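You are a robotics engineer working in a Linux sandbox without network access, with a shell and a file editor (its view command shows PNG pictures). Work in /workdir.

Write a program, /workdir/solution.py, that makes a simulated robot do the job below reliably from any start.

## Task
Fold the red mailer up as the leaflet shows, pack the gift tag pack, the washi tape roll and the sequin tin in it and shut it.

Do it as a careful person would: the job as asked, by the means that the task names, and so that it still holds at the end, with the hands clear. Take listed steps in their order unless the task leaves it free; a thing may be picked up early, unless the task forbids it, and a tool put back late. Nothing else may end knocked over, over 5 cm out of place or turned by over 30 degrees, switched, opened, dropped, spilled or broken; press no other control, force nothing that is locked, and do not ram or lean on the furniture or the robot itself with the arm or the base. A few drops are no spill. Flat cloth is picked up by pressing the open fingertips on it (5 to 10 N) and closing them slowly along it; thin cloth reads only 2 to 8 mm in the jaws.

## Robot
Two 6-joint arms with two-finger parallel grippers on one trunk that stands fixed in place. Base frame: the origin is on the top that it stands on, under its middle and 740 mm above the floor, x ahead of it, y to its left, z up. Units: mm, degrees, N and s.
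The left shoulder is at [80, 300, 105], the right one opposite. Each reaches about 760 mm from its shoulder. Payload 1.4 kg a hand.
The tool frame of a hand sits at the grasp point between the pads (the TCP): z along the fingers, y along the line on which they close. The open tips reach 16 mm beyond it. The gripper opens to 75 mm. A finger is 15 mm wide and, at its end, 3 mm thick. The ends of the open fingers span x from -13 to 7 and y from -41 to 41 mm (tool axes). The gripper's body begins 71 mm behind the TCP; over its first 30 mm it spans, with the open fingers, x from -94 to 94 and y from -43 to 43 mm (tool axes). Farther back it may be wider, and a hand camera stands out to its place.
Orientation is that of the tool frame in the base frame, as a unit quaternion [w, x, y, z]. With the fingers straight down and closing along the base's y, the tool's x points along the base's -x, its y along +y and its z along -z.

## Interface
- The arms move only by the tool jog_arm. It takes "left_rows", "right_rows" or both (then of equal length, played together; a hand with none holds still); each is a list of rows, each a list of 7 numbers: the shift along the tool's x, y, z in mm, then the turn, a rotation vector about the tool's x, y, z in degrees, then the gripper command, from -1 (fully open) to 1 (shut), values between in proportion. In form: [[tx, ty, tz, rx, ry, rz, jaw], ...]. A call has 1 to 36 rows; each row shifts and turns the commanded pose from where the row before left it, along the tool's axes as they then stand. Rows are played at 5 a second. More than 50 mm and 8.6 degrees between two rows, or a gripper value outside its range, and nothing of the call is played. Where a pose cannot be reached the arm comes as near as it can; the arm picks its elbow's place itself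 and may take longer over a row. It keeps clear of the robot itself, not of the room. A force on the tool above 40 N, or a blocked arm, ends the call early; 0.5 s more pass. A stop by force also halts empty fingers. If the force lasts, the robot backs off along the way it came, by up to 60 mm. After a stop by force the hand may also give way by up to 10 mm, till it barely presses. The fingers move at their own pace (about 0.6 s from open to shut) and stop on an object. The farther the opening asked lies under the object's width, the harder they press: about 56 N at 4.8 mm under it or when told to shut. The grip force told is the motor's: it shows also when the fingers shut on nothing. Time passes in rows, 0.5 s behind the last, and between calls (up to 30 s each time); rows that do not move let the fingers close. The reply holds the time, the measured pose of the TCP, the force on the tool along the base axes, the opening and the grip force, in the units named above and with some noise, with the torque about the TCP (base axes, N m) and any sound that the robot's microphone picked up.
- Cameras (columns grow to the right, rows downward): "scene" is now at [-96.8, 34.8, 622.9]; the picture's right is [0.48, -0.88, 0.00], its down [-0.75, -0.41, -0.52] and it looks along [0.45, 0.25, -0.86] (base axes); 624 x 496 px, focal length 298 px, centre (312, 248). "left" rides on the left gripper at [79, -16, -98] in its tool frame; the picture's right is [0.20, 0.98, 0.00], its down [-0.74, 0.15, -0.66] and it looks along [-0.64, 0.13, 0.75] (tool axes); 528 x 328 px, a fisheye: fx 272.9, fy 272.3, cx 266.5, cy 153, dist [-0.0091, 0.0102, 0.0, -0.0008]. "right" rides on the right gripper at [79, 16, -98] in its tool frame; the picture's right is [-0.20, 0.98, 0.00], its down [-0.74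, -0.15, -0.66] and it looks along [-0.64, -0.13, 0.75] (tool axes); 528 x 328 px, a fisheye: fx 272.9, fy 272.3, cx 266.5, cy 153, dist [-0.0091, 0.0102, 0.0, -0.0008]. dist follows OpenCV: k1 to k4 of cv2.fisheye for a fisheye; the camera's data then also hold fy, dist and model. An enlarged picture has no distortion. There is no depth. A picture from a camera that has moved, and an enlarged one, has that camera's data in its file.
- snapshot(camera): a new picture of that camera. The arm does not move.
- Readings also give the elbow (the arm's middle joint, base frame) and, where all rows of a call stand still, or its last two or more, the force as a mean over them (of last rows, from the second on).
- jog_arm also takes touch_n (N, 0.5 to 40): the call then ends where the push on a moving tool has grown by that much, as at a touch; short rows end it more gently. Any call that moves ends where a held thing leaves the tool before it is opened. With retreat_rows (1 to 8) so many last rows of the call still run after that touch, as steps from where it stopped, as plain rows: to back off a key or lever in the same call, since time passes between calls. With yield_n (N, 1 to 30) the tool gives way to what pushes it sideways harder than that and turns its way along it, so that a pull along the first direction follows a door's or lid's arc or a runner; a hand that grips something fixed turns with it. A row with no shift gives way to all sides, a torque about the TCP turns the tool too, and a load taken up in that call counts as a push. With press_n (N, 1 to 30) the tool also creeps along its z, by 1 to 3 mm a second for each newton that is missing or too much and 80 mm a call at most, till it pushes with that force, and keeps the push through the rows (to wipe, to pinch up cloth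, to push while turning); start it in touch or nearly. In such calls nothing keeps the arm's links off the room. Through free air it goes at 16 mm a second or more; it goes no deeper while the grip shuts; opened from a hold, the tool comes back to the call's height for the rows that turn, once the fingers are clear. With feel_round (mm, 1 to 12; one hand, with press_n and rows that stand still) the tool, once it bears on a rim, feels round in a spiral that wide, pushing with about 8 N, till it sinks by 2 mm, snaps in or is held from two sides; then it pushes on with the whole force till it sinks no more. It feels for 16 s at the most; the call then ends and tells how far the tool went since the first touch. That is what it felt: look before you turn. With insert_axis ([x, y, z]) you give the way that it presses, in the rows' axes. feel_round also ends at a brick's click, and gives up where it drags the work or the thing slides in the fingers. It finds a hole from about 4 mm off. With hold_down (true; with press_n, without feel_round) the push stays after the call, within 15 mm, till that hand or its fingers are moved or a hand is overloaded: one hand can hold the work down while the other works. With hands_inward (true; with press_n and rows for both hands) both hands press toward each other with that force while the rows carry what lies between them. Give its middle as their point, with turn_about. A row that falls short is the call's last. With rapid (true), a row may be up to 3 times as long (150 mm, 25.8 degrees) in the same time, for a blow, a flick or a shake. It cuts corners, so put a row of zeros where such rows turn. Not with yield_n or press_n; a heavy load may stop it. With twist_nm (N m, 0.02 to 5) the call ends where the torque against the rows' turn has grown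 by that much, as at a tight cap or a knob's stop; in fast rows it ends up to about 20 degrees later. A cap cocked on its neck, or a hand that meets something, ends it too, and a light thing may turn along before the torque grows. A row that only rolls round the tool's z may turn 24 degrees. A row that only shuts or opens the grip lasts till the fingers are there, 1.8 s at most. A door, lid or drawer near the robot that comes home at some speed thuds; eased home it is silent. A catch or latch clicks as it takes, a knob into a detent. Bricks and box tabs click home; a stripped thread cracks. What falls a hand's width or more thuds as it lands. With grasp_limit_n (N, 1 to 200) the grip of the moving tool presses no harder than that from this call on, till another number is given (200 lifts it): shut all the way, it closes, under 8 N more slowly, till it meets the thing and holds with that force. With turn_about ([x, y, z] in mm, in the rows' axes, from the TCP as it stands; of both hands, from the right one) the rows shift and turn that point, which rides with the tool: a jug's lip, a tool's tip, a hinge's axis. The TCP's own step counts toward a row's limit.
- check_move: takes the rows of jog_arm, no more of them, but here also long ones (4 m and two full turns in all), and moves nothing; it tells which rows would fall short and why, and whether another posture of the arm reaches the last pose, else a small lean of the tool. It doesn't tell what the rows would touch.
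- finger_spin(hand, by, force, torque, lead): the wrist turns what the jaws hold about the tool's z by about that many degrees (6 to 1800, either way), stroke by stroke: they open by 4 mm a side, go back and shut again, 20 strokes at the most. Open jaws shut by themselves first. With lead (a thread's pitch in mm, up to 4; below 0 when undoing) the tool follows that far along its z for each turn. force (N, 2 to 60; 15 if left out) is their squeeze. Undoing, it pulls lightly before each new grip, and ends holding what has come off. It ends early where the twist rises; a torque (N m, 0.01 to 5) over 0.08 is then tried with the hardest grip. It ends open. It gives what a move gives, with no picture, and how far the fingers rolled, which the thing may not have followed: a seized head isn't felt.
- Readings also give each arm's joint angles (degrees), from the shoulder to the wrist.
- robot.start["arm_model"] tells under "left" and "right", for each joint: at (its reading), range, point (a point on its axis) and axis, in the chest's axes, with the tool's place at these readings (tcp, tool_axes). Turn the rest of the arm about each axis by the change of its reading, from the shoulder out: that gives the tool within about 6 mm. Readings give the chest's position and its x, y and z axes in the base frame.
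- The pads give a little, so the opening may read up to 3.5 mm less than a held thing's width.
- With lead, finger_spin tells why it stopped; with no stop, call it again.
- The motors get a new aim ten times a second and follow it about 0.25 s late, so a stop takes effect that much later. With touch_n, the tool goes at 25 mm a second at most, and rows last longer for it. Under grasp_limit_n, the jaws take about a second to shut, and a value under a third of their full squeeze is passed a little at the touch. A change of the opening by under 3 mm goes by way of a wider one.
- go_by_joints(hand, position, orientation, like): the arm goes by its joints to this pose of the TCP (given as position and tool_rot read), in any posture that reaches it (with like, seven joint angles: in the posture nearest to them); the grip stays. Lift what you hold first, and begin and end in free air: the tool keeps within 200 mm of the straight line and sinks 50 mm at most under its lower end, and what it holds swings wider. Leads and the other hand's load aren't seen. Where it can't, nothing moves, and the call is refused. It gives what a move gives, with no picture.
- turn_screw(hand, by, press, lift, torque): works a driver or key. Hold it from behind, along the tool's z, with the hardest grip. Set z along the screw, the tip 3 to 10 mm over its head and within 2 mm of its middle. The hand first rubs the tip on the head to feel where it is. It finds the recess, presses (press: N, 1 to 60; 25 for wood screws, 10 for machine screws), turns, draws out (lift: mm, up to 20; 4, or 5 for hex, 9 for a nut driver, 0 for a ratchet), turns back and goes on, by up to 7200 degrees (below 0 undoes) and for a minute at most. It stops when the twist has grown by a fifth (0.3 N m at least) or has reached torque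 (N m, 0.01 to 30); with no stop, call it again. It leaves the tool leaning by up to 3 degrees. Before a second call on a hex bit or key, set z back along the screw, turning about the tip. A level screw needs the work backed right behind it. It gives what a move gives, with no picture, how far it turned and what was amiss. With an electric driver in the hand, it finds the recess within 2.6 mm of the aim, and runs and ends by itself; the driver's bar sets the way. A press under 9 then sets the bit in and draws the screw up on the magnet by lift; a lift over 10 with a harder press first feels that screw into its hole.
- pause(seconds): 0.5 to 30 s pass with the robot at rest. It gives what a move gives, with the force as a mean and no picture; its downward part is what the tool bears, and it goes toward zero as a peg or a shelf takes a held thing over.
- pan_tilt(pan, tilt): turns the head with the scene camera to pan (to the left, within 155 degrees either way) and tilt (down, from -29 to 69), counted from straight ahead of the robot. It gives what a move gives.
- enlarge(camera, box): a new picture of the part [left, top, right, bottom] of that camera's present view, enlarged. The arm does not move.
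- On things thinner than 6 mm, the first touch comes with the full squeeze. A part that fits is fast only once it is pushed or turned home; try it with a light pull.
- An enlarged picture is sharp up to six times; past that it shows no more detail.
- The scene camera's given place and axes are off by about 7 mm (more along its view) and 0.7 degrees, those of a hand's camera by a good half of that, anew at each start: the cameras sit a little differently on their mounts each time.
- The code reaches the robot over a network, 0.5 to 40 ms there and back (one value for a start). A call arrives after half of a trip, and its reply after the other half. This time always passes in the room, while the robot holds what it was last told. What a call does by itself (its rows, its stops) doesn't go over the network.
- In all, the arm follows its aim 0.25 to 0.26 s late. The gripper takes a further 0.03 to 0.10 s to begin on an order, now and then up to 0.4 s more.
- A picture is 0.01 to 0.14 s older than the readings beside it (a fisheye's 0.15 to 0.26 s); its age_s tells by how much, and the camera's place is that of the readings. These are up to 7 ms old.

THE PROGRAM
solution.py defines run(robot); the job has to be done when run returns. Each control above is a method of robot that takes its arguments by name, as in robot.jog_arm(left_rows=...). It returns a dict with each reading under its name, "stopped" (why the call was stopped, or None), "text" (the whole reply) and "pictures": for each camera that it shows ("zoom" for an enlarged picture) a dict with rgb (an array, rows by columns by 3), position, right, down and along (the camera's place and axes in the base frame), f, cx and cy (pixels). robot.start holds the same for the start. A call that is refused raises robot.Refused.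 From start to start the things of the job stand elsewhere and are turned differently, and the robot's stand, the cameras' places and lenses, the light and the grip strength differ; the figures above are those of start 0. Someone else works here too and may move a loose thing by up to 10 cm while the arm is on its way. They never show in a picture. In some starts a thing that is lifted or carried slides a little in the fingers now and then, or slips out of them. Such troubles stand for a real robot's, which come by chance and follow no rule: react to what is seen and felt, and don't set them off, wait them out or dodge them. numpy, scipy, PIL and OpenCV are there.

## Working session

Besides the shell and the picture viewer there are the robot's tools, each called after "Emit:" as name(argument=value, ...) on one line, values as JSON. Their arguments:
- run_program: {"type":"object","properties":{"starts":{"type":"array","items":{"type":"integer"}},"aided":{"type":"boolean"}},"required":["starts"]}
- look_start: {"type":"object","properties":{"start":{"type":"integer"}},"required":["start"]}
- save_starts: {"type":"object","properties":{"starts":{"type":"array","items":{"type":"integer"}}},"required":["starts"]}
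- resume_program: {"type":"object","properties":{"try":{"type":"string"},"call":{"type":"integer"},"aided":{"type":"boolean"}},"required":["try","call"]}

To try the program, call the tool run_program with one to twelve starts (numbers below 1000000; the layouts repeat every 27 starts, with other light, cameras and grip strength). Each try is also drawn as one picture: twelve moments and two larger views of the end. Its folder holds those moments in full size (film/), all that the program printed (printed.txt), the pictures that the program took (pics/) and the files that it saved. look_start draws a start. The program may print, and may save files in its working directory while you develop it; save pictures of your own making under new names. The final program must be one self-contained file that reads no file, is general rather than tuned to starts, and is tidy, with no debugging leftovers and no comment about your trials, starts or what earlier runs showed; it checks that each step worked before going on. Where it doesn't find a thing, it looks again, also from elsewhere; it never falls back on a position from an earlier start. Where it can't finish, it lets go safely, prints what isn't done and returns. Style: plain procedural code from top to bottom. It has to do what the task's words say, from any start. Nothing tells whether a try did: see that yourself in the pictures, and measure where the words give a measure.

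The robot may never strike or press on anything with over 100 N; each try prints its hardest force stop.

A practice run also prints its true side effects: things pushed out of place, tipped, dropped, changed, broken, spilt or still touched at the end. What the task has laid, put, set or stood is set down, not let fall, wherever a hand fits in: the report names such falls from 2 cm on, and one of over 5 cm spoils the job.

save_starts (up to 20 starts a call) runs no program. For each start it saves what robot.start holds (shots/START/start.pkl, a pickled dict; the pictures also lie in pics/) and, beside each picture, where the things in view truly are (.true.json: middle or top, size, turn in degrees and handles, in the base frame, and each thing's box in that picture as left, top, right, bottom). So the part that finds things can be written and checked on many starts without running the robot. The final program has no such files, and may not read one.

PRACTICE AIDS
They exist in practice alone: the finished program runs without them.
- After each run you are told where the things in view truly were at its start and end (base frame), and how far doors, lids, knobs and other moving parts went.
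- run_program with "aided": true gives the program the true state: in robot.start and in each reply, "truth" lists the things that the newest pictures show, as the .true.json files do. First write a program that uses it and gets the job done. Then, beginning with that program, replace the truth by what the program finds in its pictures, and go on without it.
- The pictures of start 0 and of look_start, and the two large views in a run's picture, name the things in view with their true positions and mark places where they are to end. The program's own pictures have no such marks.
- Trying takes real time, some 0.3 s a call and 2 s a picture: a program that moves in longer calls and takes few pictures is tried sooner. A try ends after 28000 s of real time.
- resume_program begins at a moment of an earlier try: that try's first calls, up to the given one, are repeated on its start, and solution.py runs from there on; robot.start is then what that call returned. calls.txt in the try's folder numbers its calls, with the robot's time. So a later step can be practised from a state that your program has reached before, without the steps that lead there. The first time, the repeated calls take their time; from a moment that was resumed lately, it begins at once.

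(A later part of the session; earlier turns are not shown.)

```bash
cd /workdir; for s in 44 52; do echo "=== $s"; grep -n -A60 "^LOOK turn_blank" runs/079_start$s/lines.txt | head -62 | cut -c1-170; done
```

```text
=== 44
30:LOOK turn_blank (254,84,175) F47 mis107  | err
31-flip slack 4.107851731067754 [ 0.  0. -1.]
32-abut r -26,310,2 F -2,6,6 w75 (254,84,175) F45
33-anchored r -26,240,4 F -1,-2,25 w75 (254,84,175) F45
34- r -26,314,1 F -1,-2,25 w75 (254,84,175) F45
35-squeezed r -24,244,3 F -2,1,23 w60 (254,78,175) F44
36-10.3
37-flip r -25,242,3 F -2,7,24 w59 (254,78,175) F44 T10
38-flip r -25,241,3 F -1,5,24 w57 (254,78,175) F44 T22
39-flip r -25,241,3 F 0,6,22 w57 (254,79,175) F44 T32
40-flip r -25,241,2 F 0,5,21 w55 (254,79,175) F44 T43
41-flipped r -21,240,42 F 0,1,-1 w75 (254,79,175) F44 T20
42-LOOK raise_back (254,80,175) F47 T17 mis89  | err
43-hold l 7,-22,3 F -1,-3,18 w0 (252,76,176) F39 T20
44-LOOK bend_back (252,76,176) F47 T17 mis0  | err F+8
45-level r -9,319,10 F 0,-1,-0 w40 (252,76,176) F39 T20
46-under r -12,285,15 F -0,2,-1 w40 (252,76,176) F39 T20
47-pinched r -10,275,42 F 1,1,0 w2 (252,76,176) F39 B5 L4 T18
48-arc r -9,249,112 F 1,1,-3 w2 (252,76,176) F39 B22 L10 T7
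49-arc r -10,192,175 F 3,2,-3 w2 (252,75,176) F38 B46 L9
50-arc r -12,120,211 F -1,3,-0 w2 (252,75,175) F38 B70 L9 T-17
51-off r -10,256,177 F 1,-2,-1 w30 (252,75,176) F38 B26
52-LOOK bend_back (252,75,175) F47 T6 B25 mis0  | err F+9
53-STOP None ["row 6 (row 6: the arm would meet the robot's body; short by 9.0 mm and 1.0 degrees)"]
54-low r -12,326,85 F 1,-1,2 w0 (252,75,176) F38 B26
55-STOP None ["row 1 (row 1: the arm would meet the robot's body; short by 22.0 mm and 2.0 degrees)"]
56-lifted r -12,325,85 F -0,0,1 w0 (252,75,176) F38 B26
57-STOP None ["row 1 (row 1: the arm would meet the robot's body; short by 13.0 mm and 0.0 degrees)"]
58-down r -12,325,85 F 0,-2,0 w0 (252,75,176) F38 B26
59-over r -18,298,103 F 1,0,-1 w0 (252,75,176) F38 B26
60-over r -22,283,99 F -2,1,-0 w0 (252,75,176) F38 B26
61-over r -20,267,82 F -0,0,0 w0 (252,75,176) F38 B26
62-over r -17,263,59 F -2,-0,0 w0 (252,75,176) F38 B26
63-over r -13,265,40 F -2,1,0 w0 (252,75,176) F38 B26
64-over r -8,282,13 F -0,1,1 w0 (252,75,176) F38 B22
65-dwell r -7,282,13 F 0,0,2 w0 (252,75,176) F38 B22
66-STOP None ['row 12 (row 12: joint 4 at its end (1 is at the shoulder); short by 14.0 mm and 1.0 degrees)']
67-free r -17,343,108 F 0,-1,-0 w0 (252,75,176) F38 B24
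68-LOOK raise_back (251,75,176) F42 B24 be+-3 mis89  | err
69-hold l 11,-19,3 F -2,-5,20 w0 (251,74,176) F36 B24
70-LOOK bend_back (251,74,176) F42 B24 be+-3 mis0  | err F+7
71-UNREACH right 9 10 (array([-27.6,   5.8, 119.6,  88.9,  52.7, -40.7]), np.float64(-0.9164337509298548))
72-STOP None ['row 9 (row 9: joint 4 at its end (1 is at the shoulder); short by 1.0 mm and 3.0 degrees)']
73-STOP None ["row 4 (row 4: the arm would meet the robot's body; short by 14.0 mm and 2.0 degrees)"]
74-low r -1,339,73 F -0,-1,0 w0 (251,74,176) F36 B24
75-STOP None ["row 1 (row 1: the arm would meet the robot's body; short by 21.0 mm and 2.0 degrees)"]
76-lifted r -1,339,73 F -0,1,1 w0 (251,74,176) F36 B24
77-STOP None ["row 1 (row 1: the arm would meet the robot's body; short by 15.0 mm and 0.0 degrees)"]
78-down r -1,339,73 F 0,-0,1 w0 (251,74,176) F35 B24
79-over r -7,306,85 F 1,-1,2 w0 (251,74,176) F35 B24
80-over r -6,293,82 F -2,1,0 w0 (251,74,176) F35 B24
81-over r -4,279,61 F -1,1,-0 w0 (251,74,176) F35 B24
82-over r -0,277,38 F -1,1,0 w0 (251,74,176) F35 B24
83-over r 2,283,22 F -1,1,0 w0 (251,74,176) F35 B24
84-over r 6,302,2 F -2,1,8 w0 (251,74,176) F35 B20
85-dwell r 6,302,2 F -2,2,9 w0 (251,74,176) F35 B20
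86-STOP None ['row 13 (row 13: joint 4 at its end (1 is at the shoulder); short by 12.0 mm and 1.0 degrees)']
87-free r -8,363,107 F 0,-1,-0 w0 (251,74,176) F35 B20
88-LOOK raise_back (251,74,176) F40 B19 be+-3 mis101  | err F+5
89-hold l 11,-17,3 F -3,-4,20 w0 (251,73,176) F35 B20
90-LOOK bend_back (251,73,176) F40 B19 be+-3 mis0  | err F+5
=== 52
27:LOOK turn_blank (250,82,172) F46 mis113  | err
28-flip slack 4.008365669348635 [ 0.  0. -1.]
29-abut r -22,310,2 F -1,7,6 w75 (250,81,173) F44
30-anchored r -22,239,5 F -1,-1,23 w75 (250,81,173) F44
31- r -22,313,1 F -1,-1,23 w75 (250,81,173) F44
32-squeezed r -22,246,3 F -2,1,24 w57 (249,76,173) F44
33-8.1
34-flip r -22,244,3 F -1,5,24 w56 (249,76,173) F44 T10
35-flip r -22,243,4 F -1,6,24 w56 (249,76,173) F44 T21
36-flip r -22,242,3 F -1,5,21 w56 (249,76,173) F44 T32
37-flip r -23,241,3 F -0,5,21 w56 (249,76,173) F44 T42
38-flipped r -21,240,41 F -0,-0,-1 w74 (249,76,173) F44 T19
39-LOOK raise_back (249,77,172) F46 T11 mis94  | err T-8
40-hold l 9,-20,4 F -3,-7,22 w0 (248,72,173) F39 T19
41-LOOK bend_back (248,73,173) F46 T11 mis0  | err F+7 T-8
42-STOP None ["row 9 (row 9: the arm would meet the robot's body; short by 7.0 mm and 6.0 degrees)"]
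43-STOP None ["row 1 (row 1: the arm would meet the robot's body; short by 6.0 mm and 4.0 degrees)"]
44-level r -15,335,8 F -0,-0,1 w40 (248,72,173) F39 T19
45-STOP None ["row 1 (row 1: the arm would meet the robot's body; short by 7.0 mm and 0.0 degrees)"]
46-under r -15,335,8 F -0,-1,-0 w40 (248,72,173) F39 T19
47-STOP None ["row 1 (row 1: the arm would meet the robot's body; short by 6.0 mm and 1.0 degrees)"]
48-pinched r -14,322,23 F 1,0,-0 w0 (248,72,173) F39 T19
49-STOP None ["row 1 (row 1: the arm would meet the robot's body; short by 14.0 mm and 2.0 degrees)"]
50-arc r -14,322,23 F 1,-1,0 w0 (248,72,173) F39 T19
51-STOP None ["row 1 (row 1: the arm would meet the robot's body; short by 18.0 mm and 2.0 degrees)"]
52-arc r -14,322,23 F 0,-0,-1 w0 (248,72,173) F39 T19
53-STOP None ["row 1 (row 1: the arm would meet the robot's body; short by 12.0 mm and 4.0 degrees)"]
54-arc r -14,322,23 F 1,0,0 w0 (248,72,173) F39 T19
55-STOP stopped in row 9 (right hand): the force on the tool passed its limit at 61 N (the readings are from after the stop); the commanded pose is now the measured one [
56-SETBACK bend_back stopped in row 9 (right hand): the force on the tool passed its limit at 61 N (the readings are from after the stop); the commanded pose is now the m
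57-UNREACH right 0 1 (array([-40.9,  42. , 120.9,  89.8,  49.3, -72.5]), np.float64(-1.780827067296741))
58-UNREACH right 0 3 (array([-40.9,  42. , 120.9,  89.8,  49.3, -72.5]), np.float64(-1.780827067296741))
59-UNREACH right 2 3 (array([-50.9,  46.5, 106.8, 102.1,  39.6, -76.4]), np.float64(-14.117414116625469))
60-STOP stopped in row 3 (right hand): the force on the tool passed its limit at 40 N (the readings are from after the stop); the commanded pose is now the measured one [
61-UNREACH right 7 8 (array([-64. ,  53.1,  71.7, 128.5,  26.8, -82.2]), np.float64(-40.47415895160174))
62-STOP None ['row 1 (row 1: joint 4 at its end (1 is at the shoulder); short by 22.0 mm and 7.0 degrees)']
63-UNREACH right 0 16 (array([-60. ,  48.9,  74.4, 124.5,  25.2, -77.1]), np.float64(-36.51578082097326))
64-STOP None ['row 1 (row 1: joint 4 at its end (1 is at the shoulder); short by 28.0 mm and 4.0 degrees)']
65-UNREACH left 6 7 (array([ 28.8,   5.7, 113. ,  90.2, -33.3,  45.3]), np.float64(-2.2261001219341665))
66-UNREACH left 0 9 (array([ 25.6,   3.4, 112.7,  88. , -29.6,  40.3]), np.float64(-0.015014734069794144))
67-LOOK raise_back (247,76,173) F41 mis149  | err T-19
68-flip slack 4.951067949771556 [ 0.  0. -1.]
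69-STOP None ['row 1 (row 1: joint 4 at its end (1 is at the shoulder); short by 28.0 mm and 4.0 degrees)']
70-STOP stopped in row 3 (right hand): the force on the tool passed its limit at 40 N (the readings are from after the stop); the commanded pose is now the measured one [
71-SETBACK flip stopped in row 3 (right hand): the force on the tool passed its limit at 40 N (the readings are from after the stop); the commanded pose is now the measur
72-UNREACH right 2 3 (array([-49.5,  35.2, 110. ,  99.8,  40.8, -71.5]), np.float64(-11.808019449630478))
73-UNREACH right 6 7 (array([-64.9,  59.3,  56.1, 133.5,  26.6, -78.8]), np.float64(-45.54685202354193))
74-STOP stopped in row 3 (right hand): the force on the tool passed its limit at 40 N (the readings are from after the stop); the commanded pose is now the measured one [
75-UNREACH right 0 12 (array([-45.2,  30.5, 110.2,  88.2,  39.4, -57.1]), np.float64(-0.2451698607743964))
76-STOP None ['row 1 (row 1: joint 4 at its end (1 is at the shoulder); short by 14.0 mm and 7.0 degrees)']
77-LOOK raise_back (247,76,173) F41 mis112  | err T-17
78-flip slack 4.923578992125954 [ 0.  0. -1.]
79-abut r -20,309,2 F -0,6,7 w75 (247,76,174) F38 T19
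80-anchored r -19,240,5 F -2,-4,24 w75 (247,76,174) F38 T19
81- r -18,314,0 F -2,-4,24 w75 (247,76,174) F38 T19
82-squeezed r -20,246,4 F -2,3,25 w54 (245,67,174) F38 T14
83-10.1
84-flip r -21,245,4 F -2,6,27 w54 (245,68,174) F38 T25
85-flip r -21,243,4 F 0,5,23 w54 (245,68,174) F38 T36
86-flip r -21,242,4 F -1,5,22 w54 (245,68,174) F38 T47
87-flip r -22,241,3 F 1,5,21 w54 (245,68,174) F38 T58
```

```bash
cd /workdir; for s in 42 50; do echo "=== $s"; grep -n -B26 "^SETBACK fetch row" runs/079_start$s/lines.txt | cut -c1-190; done;  echo == 40; grep -n -B12 -A22 "^SETBACK fetch stop" runs/079_start40/lines.txt | cut -c1-190
```

```text
=== 42
162-spot sequin tin 0.20 [ -82. -551.    9.] None (array([192.3, 599.2,  14. ]), 169.0, 0)
163-spot gift tag pack 0.34 [ 365. -127.    9.] 4 (array([156.2, 422.4,  14. ]), 172.0, 0)
164-spot washi tape roll 0.16 [ 567. -156.    9.] None (array([174.7, 510.3,  14. ]), 169.0, 0)
165-spot sequin tin 0.02 [ 571. -347.    9.] None (array([192.3, 599.2,  14. ]), 169.0, 0)
166-spot gift tag pack 0.84 [163. 421.   9.] 170 (array([156.2, 422.4,  14. ]), 172.0, 0)
167-spot washi tape roll 0.85 [183. 508.   9.] None (array([174.7, 510.3,  14. ]), 169.0, 0)
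168-spot sequin tin 0.79 [201. 597.   9.] None (array([192.3, 599.2,  14. ]), 169.0, 0)
169-spot gift tag pack 0.77 [161. 422.   9.] 172 (array([156.2, 422.4,  14. ]), 172.0, 0)
170-spot washi tape roll 0.87 [182. 510.   9.] None (array([174.7, 510.3,  14. ]), 169.0, 0)
171-spot sequin tin 0.84 [200. 598.   9.] None (array([192.3, 599.2,  14. ]), 169.0, 0)
172-HOVER gift tag pack 0.90 [166. 421.   9.] 172 (array([156.2, 422.4,  14. ]), 172.0, 0)
173-down [166.4 420.6  10.7] [-0.5 -0.4 11.3]
174-gripped [166.2 420.7  11.1] 49.0
175-LOOK fetch (277,-4,270) F89 B91 mis0  | err
176-STOP None ["row 7 (row 7: the arm would meet the robot's body; short by 8.0 mm and 1.0 degrees)"]
177-low l -138,-25,26 F -0,-1,1 w49 (332,-110,285) F90 B90
178-down l -143,-22,10 F -0,-1,5 w49 (334,-116,286) F90 B90
179-before l -115,-34,20 F 0,0,1 w0 (338,-126,287) F90 B90
180-nudged l -154,-21,14 F 3,-0,0 w0 (338,-126,287) F90 B90
181-LOOK pack (336,-126,286) F89 B91 mis0  | err
182-ITEM gift tag pack [-179.7  -13.     8. ] 0
183-HOVER washi tape roll 0.87 [186. 511.   9.] None (array([174.7, 510.3,  14. ]), 169.0, 0)
184-down [189.4 514.6  13.1] [-2.  -0.7  6.3]
185-gripped [187.  511.6  13.5] 45.3
186-LOOK fetch (334,-125,286) F91 B90 mis0  | err x-4
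187-UNREACH left 8 9 (array([-70.4,  64.4,  13.8,  98.9,  41.9, -85.5]), np.float64(-19.458410799781245))
188:SETBACK fetch row 9 steps farther than a row can; nothing moved
=== 50
166-comb l -84,-15,63 F -2,-1,7 w58 (276,-6,269) F90 B91 fe-97 be-89 o-78 t-68 i-48
167-comb l -79,-12,41 F -0,1,2 w50 (276,-6,269) F90 B91 fe-94 be-89 o-88 t-87 i-43
168-comb l -81,-11,32 F 1,-0,3 w40 (276,-6,269) F90 B91 fe-92 be-90 o-89 t-98 i-44
169-comb l -85,-11,23 F 2,0,3 w30 (276,-6,269) F90 B91 fe-91 be-90 o-90 t-99 i-58
170-squeeze l -95,-10,28 F -0,-1,2 w8 (277,-6,269) F89 B91
171-HEARD click, click
172-drag l -94,-8,16 F -2,-3,8 w10 (277,-6,269) F89 B91
173-eased l -94,-8,17 F 1,1,0 w15 (277,-6,269) F89 B91
174-done l -93,-51,78 F -1,1,-2 w36 (277,-6,269) F89 B91
175-LOOK erect_side (282,-8,270) F90 B88 mis0  | err
176-HOVER gift tag pack 0.88 [218. 390.   9.] 168 (array([219.9, 394. ,  14. ]), 168.0, 0)
177-down [219.  389.2   9.9] [-0.9 -0.1  7.4]
178-gripped [217.8 388.5  10.2] 48.9
179-LOOK fetch (282,-7,270) F90 B88 mis0  | err
180-STOP None ["row 4 (row 4: the arm would meet the robot's body; short by 3.0 mm and 0.0 degrees)"]
181-low l -137,-24,25 F -1,-1,0 w49 (330,-115,282) F90 B87
182-down l -142,-21,9 F 0,-0,5 w49 (332,-121,283) F90 B87
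183-before l -112,-31,22 F 0,-0,1 w0 (335,-130,284) F90 B87
184-nudged l -152,-21,14 F 3,1,1 w0 (335,-130,284) F90 B87
185-LOOK pack (334,-128,285) F91 B87 mis0  | err
186-ITEM gift tag pack [-176.6   -9.6    8. ] 0
187-HOVER washi tape roll 0.87 [241. 478.   9.] None (array([243., 481.,  14.]), 165.0, 0)
188-down [245.3 481.   11.4] [-0.8 -1.   7.2]
189-gripped [243.  477.5  11.5] 45.2
190-LOOK fetch (334,-129,285) F91 B87 mis0  | err
191-UNREACH left 8 9 (array([-70.5,  64.3,  13.8,  97.7,  41.8, -83.7]), np.float64(-18.58114289280851))
192:SETBACK fetch row 9 steps farther than a row can; nothing moved
== 40
```

```bash
cd /workdir; echo == 41; grep -n -A40 "^LOOK wings" runs/079_start41/lines.txt | cut -c1-190; echo == 46;  grep -n -A60 "^LOOK wings" runs/079_start46/lines.txt | cut -c1-150; echo == 37; grep -n -A22 "^low" runs/079_start37/lines.txt | head -30| cut -c1-150; grep "^LOOK" runs/079_start37/lines.txt | tail -12
```

```text
== 41
233:LOOK wings (266,-12,252) F91 T54 B84 w+93 w-93 mis44  | err
234-behind r 48,70,35 F 1,3,0 w0 (265,-11,251) F89 B84 T51 w+92 w-93
235-LOOK close_lid (264,-11,251) F91 T54 B87 w+93 w-93 mis0  | err
236-over l 40,63,229 F 0,3,2 w60 (264,-11,251) F89 B84 T51 w+92 w-93
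237-lower l 38,6,193 F -0,2,3 w60 (264,-11,251) F89 B84 T51 w+92 w-93
238-lower l 45,-13,179 F 1,2,5 w60 (258,-8,249) F89 B88 L10 T56 w+92 w-93
239-lower l 46,-34,169 F -1,0,10 w60 (258,-8,249) F89 B91 L16 T56 w+92 w-93
240-lower l 46,-26,167 F -3,-1,13 w52 (258,-8,249) F89 B91 L16 T56 w+92 w-93
241-STOP stopped in row 4 (left hand): the held thing left the tool; the commanded pose is now the measured one []
242-lower l 47,13,172 F -4,-2,12 w41 (250,-10,249) F89 B91 L8 T46 w+92 w-93 tilt3
243-lower l 43,-16,114 F 1,-0,16 w43 (251,-9,250) F89 B91 L27 T46 w+92 w-93
244-lower l 40,-25,100 F -0,0,15 w43 (245,-11,253) F89 B91 L37 T44 w+92 w-93
245-enter l 41,6,118 F 0,1,17 w43 (245,-10,252) F89 B91 L40 T44 w+92 w-93
246-STOP stopped in row 4 (left hand): the force on the tool passed its limit at 40 N (the readings are from after the stop); the commanded pose is now the measured one []
247-SETBACK close_lid stopped in row 4 (left hand): the force on the tool passed its limit at 40 N (the readings are from after the stop); the commanded pose is now the measured one
248-UNREACH right 6 7 (array([ -23. ,   33.3,   85.9,  112. ,   43.2, -100.9]), np.float64(-24.032986980653718))
249-UNREACH right 0 20 (array([-21.9,  30.9,  87.3, 109.7,  41. , -95.8]), np.float64(-21.688343074698352))
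250-LOOK close (719,250,281) F43 T57 B373 L-74 w+93 w-93 mis0  | err B-78 L-139 T+80 y-103 F-43 yaw-55
251-UNREACH right 30 31 (array([ 22.4,  83.5,  13.8, 120.5,  55. , -83.4]), np.float64(-591.1194863455652))
252-SETBACK close_lid row 13 steps farther than a row can; nothing moved
253-LOOK close (804,645,292) F30 T-49 B203 L150 w+93 w-93 mis0 WIDE | err x+87 B+112 L+85 T-26 y-68 F-56 yaw-43
254-UNREACH right 37 38 (array([ 38.8,  84.9,  13.8, 113.4,  57.6, -76.6]), np.float64(-1168.2062107294987))
255-SETBACK close_lid row 15 steps farther than a row can; nothing moved
256-LOOK close (804,645,292) F30 T90 B90 L90 w+93 w-93 mis0  | err x+87 L+26 T+113 y-68 F-56 yaw-43
257-NOT DONE shut the lid
== 46
225:LOOK wings (265,-11,252) F90 T52 B83 w+93 w-93 mis558  | err
226-behind r 44,72,39 F 1,2,0 w0 (263,-11,251) F89 B84 T53 w+92 w-94
227-LOOK close_lid (263,-10,252) F90 T52 B84 w+93 w-93 mis340  | err
228-over l 38,76,227 F 1,1,-1 w60 (263,-11,251) F89 B84 T54 w+92 w-94
229-lower l 40,6,200 F -1,1,1 w60 (262,-11,251) F89 B85 L9 T77 w+92 w-94
230-lower l 41,-25,176 F 1,2,3 w60 (262,-11,251) F89 B91 L15 T86 w+92 w-94
231-lower l 41,-52,147 F 1,2,4 w60 (263,-11,251) F89 B91 L30 T87 w+92 w-94
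232-lower l 41,-45,142 F -1,0,3 w52 (261,-10,251) F89 B91 L33 T93 w+92 w-94
233-lower l 40,-37,134 F -1,-3,3 w40 (266,-13,251) F89 B91 L39 T104 w+92 w-94
234-lower l 41,-43,106 F 1,-2,4 w40 (269,-13,250) F89 B91 L52 T114 w+92 w-94
235-lower l 40,-43,84 F 1,-2,3 w41 (271,-13,250) F89 B91 L61 T123 w+92 w-94
236-STOP stopped in row 7 (left hand): the held thing left the tool; the commanded pose is now the measured one []
237-enter l 41,-10,94 F 3,2,4 w40 (269,-10,249) F89 B91 L69 T124 w+92 w-94
238-enter l 39,-10,92 F -1,-1,2 w44 (266,-7,249) F89 B91 L70 T114 w+92 w-94
239-enter l 39,-9,83 F -2,-2,1 w57 (266,-7,249) F88 B91 L78 T99 w+92 w-94
240-enter l 38,-5,75 F -1,-0,2 w72 (260,-5,247) F88 B91 L84 T95 w+92 w-94
241-shut l 39,-7,66 F 0,-0,12 w72 (260,-5,247) F88 B91 L91 T88 w+92 w-94
242-off l 41,-45,97 F 1,1,0 w72 (260,-5,247) F88 B91 L91 T89 w+92 w-94
243-LOOK close_lid (259,-4,247) F89 T91 B90 L93 w+93 w-93 mis70  | err
244-squared l 36,-64,50 F -2,-4,0 w0 (265,-8,248) F88 B91 L91 T89 w+92 w-94
245-pressed l 27,-51,64 F 0,-1,12 w0 (266,-8,248) F88 B91 L91 T88 w+92 w-94
246-LOOK close (265,-7,249) F89 T71 B91 L68 w+93 w-93 mis94  | err L-23 T-17
247-behind r 43,68,37 F -1,4,-1 w0 (263,-6,247) F88 B91 L91 T89 w+92 w-94
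248-LOOK close_lid (264,-6,248) F88 T71 B92 L68 w+93 w-93 mis49  | err L-23 T-17
249-over l 39,-47,96 F -0,-0,1 w60 (262,-6,247) F88 B91 L91 T89 w+92 w-94
250-lower l 39,-76,76 F 1,-0,-0 w60 (262,-6,247) F88 B91 L91 T89 w+92 w-94
251-lower l 37,-64,65 F -1,-3,-1 w52 (262,-6,247) F88 B91 L91 T89 w+92 w-94
252-lower l 38,-61,65 F -1,-4,-0 w60 (265,-6,246) F88 B91 L91 T89 w+92 w-94
253-lower l 38,-58,71 F -0,-3,2 w52 (270,-8,247) F89 B91 L91 T89 w+92 w-94 tilt3
254-lower l 38,-59,68 F 1,-6,3 w45 (272,-9,247) F89 B91 L91 T89 w+92 w-94 tilt3
255-enter l 37,-27,82 F 2,-2,2 w40 (275,-8,245) F89 B91 L91 T89 w+92 w-94
256-enter l 37,-13,90 F -2,-2,-1 w43 (271,-6,242) F89 B91 L91 T89 w+92 w-93
257-enter l 39,-11,85 F -1,-2,-1 w57 (271,-6,242) F89 B91 L91 T89 w+91 w-93
258-enter l 39,-11,78 F -1,-2,-1 w72 (271,-6,242) F89 B91 L91 T89 w+91 w-93
259-shut l 38,-15,66 F 1,-0,8 w72 (271,-6,242) F89 B91 L91 T88 w+91 w-93
260-off l 45,-44,102 F -2,-0,-2 w72 (270,-6,242) F89 B91 L91 T88 w+91 w-93
261-LOOK close_lid (271,-6,243) F87 T74 B93 L67 w+93 w-93 mis48  | err L-24 T-15
262-SETBACK close_lid the lid sprang open
263-UNREACH right 6 7 (array([ -24.3,   29.7,   91.1,  109.1,   44.9, -100.1]), np.float64(-21.071983776597165))
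264-UNREACH right 0 20 (array([-23.1,  27.5,  92.3, 106.9,  42.7, -95.1]), np.float64(-18.875390030844628))
265-STOP None ['row 10 (row 10: joint 4 at its end (1 is at the shoulder); short by 6.0 mm and 2.0 degrees)']
266-LOOK close (260,-0,238) F88 T83 B93 L73 w+93 w-93 mis41  | err L-18 T-6
267-STOP None ['row 1 (row 1: joint 4 at its end (1 is at the shoulder); short by 12.0 mm and 6.0 degrees)']
268-behind r 38,69,35 F -1,3,0 w0 (255,2,236) F89 B91 L91 T88 w+91 w-93
269-LOOK close_lid (257,2,237) F88 T83 B92 L73 w+93 w-93 mis37  | err L-18 T-6
270-over l 39,-35,82 F -0,0,0 w60 (255,2,236) F89 B91 L91 T89 w+91 w-93
271-lower l 38,-77,63 F 1,-0,0 w60 (255,2,236) F89 B91 L91 T89 w+91 w-93
272-lower l 38,-66,59 F -1,-3,1 w52 (255,2,236) F89 B91 L91 T88 w+91 w-93
273-lower l 38,-62,61 F -2,-5,1 w60 (257,-0,236) F89 B91 L92 T88 w+91 w-93
274-lower l 38,-60,58 F -1,-4,0 w57 (264,-1,235) F90 B91 L91 T88 w+91 w-93
275-lower l 38,-61,56 F 1,-4,1 w49 (267,-2,235) F90 B91 L91 T88 w+91 w-93
276-enter l 38,-26,81 F 1,0,1 w40 (269,-1,233) F90 B91 L91 T88 w+91 w-93 tilt3
277-enter l 37,-19,87 F -2,-3,-2 w43 (268,-0,232) F90 B91 L91 T88 w+91 w-93
278-enter l 39,-16,83 F -1,-3,-0 w57 (267,1,232) F90 B91 L91 T88 w+91 w-93
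279-enter l 40,-16,77 F -1,-2,-1 w72 (267,1,232) F90 B91 L91 T88 w+91 w-93
280-shut l 38,-19,66 F 1,-0,8 w72 (267,1,232) F90 B91 L91 T88 w+91 w-93
281-off l 45,-49,102 F 0,2,-0 w72 (267,1,232) F90 B91 L91 T88 w+91 w-93
282-LOOK close_lid (266,2,232) F90 T91 B91 L91 w+93 w-93 mis38  | err
283-squared l 37,-63,44 F -1,-8,-1 w0 (266,2,230) F90 B91 L91 T88 w+91 w-93
284-pressed l 32,-41,64 F 0,-1,13 w0 (265,2,230) F89 B91 L91 T88 w+91 w-93
285-LOOK close (264,4,230) F90 T90 B90 L94 w+93 w-93 mis35  | err
== 37
50:low l 13,277,45 F 0,2,0 w0 (263,-81,-1) F40 B26
51-lifted l 14,183,155 F 1,2,-1 w0 (263,-81,-1) F40 B50 L4
52-down l 14,103,51 F -2,7,3 w0 (263,-81,-1) F40 B53
53-over l 14,79,64 F -3,5,2 w0 (263,-81,-1) F40 B76
54-over l 14,59,65 F -1,3,1 w0 (263,-81,-1) F40 B95
55-over l 15,39,57 F -1,3,2 w0 (263,-81,-1) F40 B114
56-over l 14,26,44 F -0,1,3 w0 (263,-81,-1) F40 B132
57-over l 14,22,39 F -2,6,8 w0 (263,-81,-1) F40 B138 L-7 be+-6 be--6
58-over l 14,18,32 F -1,9,16 w0 (263,-81,-1) F40 B145 L-14 be+-22 be--22
59-dwell l 14,17,31 F -0,7,15 w0 (263,-81,-1) F39 B146 L-15 be+-28 be--28
60-free l 8,187,65 F 1,-1,-2 w0 (263,-81,-1) F39 B85 be+-13 be--13
61-LOOK raise_back (261,-81,-1) F41 B83 be+-10 be--12 mis418  | err
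62-hold r -10,-13,3 F 3,-8,20 w0 (261,-81,-1) F38 B84 be+-13 be--13
63-LOOK bend_back (261,-79,-1) F41 B84 be+-10 be--12 mis0  | err
64-UNREACH left 9 10 (array([ 20.7,  15.3, 107.9,  89.6, -53.5,  38.8]), np.float64(-1.6013390649307837))
65:low l 18,276,44 F 2,2,-1 w0 (261,-81,-1) F38 B84 be+-13 be--13
66-lifted l 14,183,157 F 1,1,-0 w0 (261,-81,-1) F38 B84 be+-13 be--13
67-down l 16,100,43 F -1,1,-2 w0 (261,-80,-1) F38 B84 be+-13 be--13
68-over l 21,75,60 F -3,1,-1 w0 (261,-80,-1) F38 B84 be+-13 be--13
69-over l 18,58,60 F -1,1,0 w0 (261,-80,-1) F38 B95 be+-13 be--13
70-over l 17,39,53 F -1,2,-1 w0 (261,-80,-1) F38 B115 be+-13 be--13
71-over l 16,28,40 F -2,2,3 w0 (261,-80,-1) F38 B133 L-3 be+-13 be--13
72-over l 16,23,34 F -1,6,7 w0 (261,-80,-1) F38 B141 L-12 be+-15 be--15
73-over l 15,20,27 F -0,8,19 w0 (261,-80,-1) F38 B148 L-20 be+-31 be--31
74-dwell l 15,18,24 F 1,6,18 w0 (261,-80,-1) F38 B153 L-28 be+-51 be--51
75-free l 12,186,66 F -1,-0,-2 w0 (261,-80,-1) F38 B88 L-11 be+-26 be--26
76-LOOK raise_back (260,-77,-1) F38 B79 be+-3 be-9 mis1533 WIDE | err B-9 L+11 be-+35 be++22
77-hold r -14,-14,3 F 1,-4,21 w0 (261,-78,-1) F37 B88 L-11 T-3 be+-26 be--26
78-LOOK bend_back (260,-77,-1) F38 B79 be+-3 be-9 mis1364 WIDE | err B-9 L+11 be-+35 be++22
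79-UNREACH left 9 10 (array([ 21.1,  15.6, 107.6,  90.1, -53.2,  39.4]), np.float64(-2.1486061573409927))
LOOK raise_back (261,-81,-1) F41 B83 be+-10 be--12 mis418  | err
LOOK bend_back (261,-79,-1) F41 B84 be+-10 be--12 mis0  | err
LOOK raise_back (260,-77,-1) F38 B79 be+-3 be-9 mis1533 WIDE | err B-9 L+11 be-+35 be++22
LOOK bend_back (260,-77,-1) F38 B79 be+-3 be-9 mis1364 WIDE | err B-9 L+11 be-+35 be++22
LOOK raise_back (260,-76,-1) F36 B79 be+7 be-11 mis1833 WIDE | err B-11 L+14 be-+43 be++40
LOOK turn_blank (284,-50,312) F48 B75 be+7 be-11 mis2084 WIDE | err B-10 L+14 be-+39 be++37
LOOK turn_blank (281,-1,270) F49 B74 be+7 be-11 mis1068 WIDE | err B-10 L+14 be-+39 be++38
LOOK steady_front (272,-2,270) F83 B74 be+7 be-11 mis502  | err B-9 L+14 be-+39 be++38
LOOK turn_in_ear (271,-2,270) F83 B74 be+7 be-11 fe-98 mis490  | err B-9 L+14 be-+40 be++38
LOOK turn_in_ear (271,-2,270) F83 B74 be+7 be--30 fe-90 mis118  | err B-9 L+14 be++38
LOOK turn_in_ear (272,-2,270) F83 B72 be+7 be--95 fe-90 mis21  | err B-8 L+14 be-+172 be++38
LOOK turn_in_ear (271,-3,270) F83 B71 be+7 be--94 fe-90 mis26  | err B-9 L+14 be-+171 be++38
```

```bash
cd /workdir; echo == 40; grep -n -B14 -A12 -m1 "^SETBACK" runs/079_start40/lines.txt | cut -c1-210; tail -32 runs/079_start40/lines.txt | cut -c1-150; grep -h "^STOP" runs/07[789]_start*/lines.txt | sed 's/row [0-9]*//g; s/[0-9.]\+/N/g' | cut -c1-110 | sort | uniq -c
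```

```text
== 40
131-held r 40,-63,19 F -2,-2,15 w2 (273,-2,270) F84 B86 fe-96 be-87
132-LOOK steady_front (273,-1,270) F83 B87 be-90 fe-90 mis0  | err
133-tilted l -256,-3,14 F -1,1,-0 w0 (274,-6,270) F84 B86 fe-96 be-87 tilt8
134-under l -214,-2,12 F -1,1,-1 w0 (274,-6,270) F84 B86 fe-96 be-87 tilt8
135-upright r 39,-62,20 F 1,-0,17 w2 (277,-4,270) F89 B86 fe-96 be-87 o-8 t-5 i-4
136-roll l -179,-9,76 F -3,1,-2 w0 (277,-4,270) F89 B86 fe-96 be-87 o-37 t-8 i-7
137-roll l -98,-12,104 F -2,1,-2 w0 (277,-4,270) F89 B86 fe-96 be-89 o-87 t-6 i-5
138-roll l -95,-12,77 F -6,-1,5 w0 (277,-4,270) F89 B86 fe-96 be-93 o-91 t-16 i-4
139-open l -123,-13,80 F -4,1,7 w58 (277,-4,270) F89 B86 fe-102 be-97 o-91 t-20 i-6
140-comb l -119,-12,78 F -8,-4,17 w57 (277,-4,270) F89 B86 fe-109 be-101 o-91 t-44
141-comb l -113,-11,69 F -6,-5,24 w49 (277,-4,270) F89 B86 fe-108 be-101 o-91 t-94
142-comb l -109,-10,67 F -9,-7,30 w40 (277,-4,270) F89 B86 fe-108 be-101 o-91 t-95
143-comb l -107,-11,64 F -8,-8,31 w32 (277,-4,270) F89 B86 fe-107 be-101 o-91 t-95 i--3
144-STOP stopped in row 1 (left hand): the force on the tool passed its limit at 40 N (the readings are from after the stop); the commanded pose is now the measured one []
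145:SETBACK build_side stopped in row 1 (left hand): the force on the tool passed its limit at 40 N (the readings are from after the stop); the commanded pose is now the measured one
146-LOOK erect_side (276,-5,270) F104 B87 be-90 fe-90 o-44 t--23 i-61 mis0  | err F+21 i-+62 t--64
147-astride r 35,-54,21 F -0,1,1 w75 (278,-5,270) F84 B87 fe-97 be-87 o-40 t-42
148-held r 41,-65,18 F 0,1,15 w3 (272,1,270) F84 B87 fe-97 be-87 o-40 t-42
149-LOOK steady_front (273,-0,270) F83 B88 be-90 fe-90 o-44 t--23 i-61 mis0  | err i-+62 t--64
150-upright r 40,-63,18 F -0,-2,13 w3 (275,1,270) F88 B87 fe-97 be-87 o-40 t-42
151-by l -134,-9,63 F 0,2,1 w72 (275,1,270) F88 B87 fe-97 be-87 o-60 t-60
152-catch l -116,-31,64 F -10,2,-0 w71 (287,-14,261) F89 B87 fe-97 be-87 o-69 t-74 i-4
153-catch l -81,-27,72 F -1,1,1 w72 (284,-12,264) F89 B87 fe-97 be-89 o-88 t-72 i-3
154-catch l -64,-26,64 F -2,-2,-0 w72 (284,-12,264) F89 B87 fe-97 be-90 o-90 t-82 i-8
155-comb l -73,-28,55 F -2,-1,2 w58 (284,-12,264) F89 B87 fe-97 be-90 o-90 t-90 i-16
156-comb l -79,-28,45 F 1,-0,3 w50 (284,-11,264) F89 B87 fe-97 be-90 o-90 t-94 i-29
157-comb l -82,-27,34 F 2,0,3 w40 (284,-11,264) F89 B87 fe-94 be-90 o-90 t-96 i-44
spot sequin tin 0.03 [ 591. -359.    9.] None (array([164.1, 534.2,  14. ]), 104.0, 0)
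HOVER gift tag pack 0.90 [ 18. 498.   9.] 108 (array([ 19.6, 497.2,  14. ]), 107.0, 0)
down [ 19.5 506.6  23. ] [-1.4 -3.3 17.4]
SETBACK fetch a finger came down on something
spot gift tag pack 0.84 [ 23. 510.   9.] 108 (array([ 22.4, 513.2,  14. ]), 106.0, 0)
spot washi tape roll 0.32 [ 53. 548.   9.] None (array([ 81.3, 526. ,  14. ]), 103.0, 0)
spot sequin tin 0.16 [  37. -519.    9.] None (array([168. , 548.2,  14. ]), 103.0, 0)
spot gift tag pack 0.32 [ 375. -134.    9.] 6 (array([ 22.4, 513.2,  14. ]), 106.0, 0)
spot washi tape roll 0.21 [547. 108.   9.] None (array([ 81.3, 526. ,  14. ]), 103.0, 0)
spot sequin tin 0.03 [ 591. -359.    9.] None (array([168. , 548.2,  14. ]), 103.0, 0)
HOVER gift tag pack 0.90 [ 21. 515.   9.] 106 (array([ 22.4, 513.2,  14. ]), 106.0, 0)
down [ 23.2 534.7  23.3] [-1.3 -3.8 15.8]
SETBACK fetch a finger came down on something
spot gift tag pack 0.85 [ 27. 530.   9.] 106 (array([ 26.1, 533.3,  14. ]), 105.0, 0)
spot washi tape roll 0.34 [ 57. 567.   9.] None (array([ 86. , 546.1,  14. ]), 102.0, 0)
spot sequin tin 0.16 [  37. -519.    9.] None (array([171.7, 566.3,  14. ]), 102.0, 0)
spot gift tag pack 0.32 [ 375. -134.    9.] 6 (array([ 26.1, 533.3,  14. ]), 105.0, 0)
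spot washi tape roll 0.21 [548. 107.   9.] None (array([ 86. , 546.1,  14. ]), 102.0, 0)
spot sequin tin 0.03 [ 591. -359.    9.] None (array([171.7, 566.3,  14. ]), 102.0, 0)
HOVER gift tag pack 0.90 [ 24. 535.   9.] 106 (array([ 26.1, 533.3,  14. ]), 105.0, 0)
down [ 25.6 552.5  24.6] [-0.9 -3.5 16.3]
SETBACK fetch a finger came down on something
spot gift tag pack 0.84 [ 30. 547.   9.] 104 (array([ 28.9, 550.3,  14. ]), 104.0, 0)
spot washi tape roll 0.35 [ 60. 583.   9.] None (array([ 88.7, 563.1,  14. ]), 101.0, 0)
spot sequin tin 0.16 [  37. -519.    9.] None (array([175.5, 581.3,  14. ]), 101.0, 0)
spot gift tag pack 0.32 [ 375. -134.    9.] 6 (array([ 28.9, 550.3,  14. ]), 104.0, 0)
spot washi tape roll 0.21 [547. 108.   9.] None (array([ 88.7, 563.1,  14. ]), 101.0, 0)
spot sequin tin 0.03 [ 591. -359.    9.] None (array([175.5, 581.3,  14. ]), 101.0, 0)
HOVER gift tag pack 0.90 [ 27. 553.   9.] 104 (array([ 28.9, 550.3,  14. ]), 104.0, 0)
down [ 25.  572.8  26.6] [-0.2 -3.4 11.3]
SETBACK fetch a finger came down on something
NOT DONE pack the gift tag pack
     60 STOP None [" (: the arm would meet the robot's body; short by N mm and N degrees)"]
     42 STOP None [' (: joint N at its end (N is at the shoulder); short by N mm and N degrees)']
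     11 STOP stopped in  (left hand): the arm was blocked (hand on something outside); the commanded pose is now the m
      8 STOP stopped in  (left hand): the arm was blocked; the commanded pose is now the measured one []
      2 STOP stopped in  (left hand): the force on the tool changed by as much as was asked; the commanded pose now li
      5 STOP stopped in  (left hand): the force on the tool passed its limit at N N (the readings are from after the s
     17 STOP stopped in  (left hand): the held thing left the tool; the commanded pose is now the measured one []
      2 STOP stopped in  (right hand): the arm was blocked (hand on something outside); the commanded pose is now the 
      1 STOP stopped in  (right hand): the arm was blocked; the commanded pose is now the measured one []
      9 STOP stopped in  (right hand): the force on the tool passed its limit at N N (the readings are from after the 
     14 STOP stopped in  (right hand): the held thing left the tool; the commanded pose is now the measured one []
```

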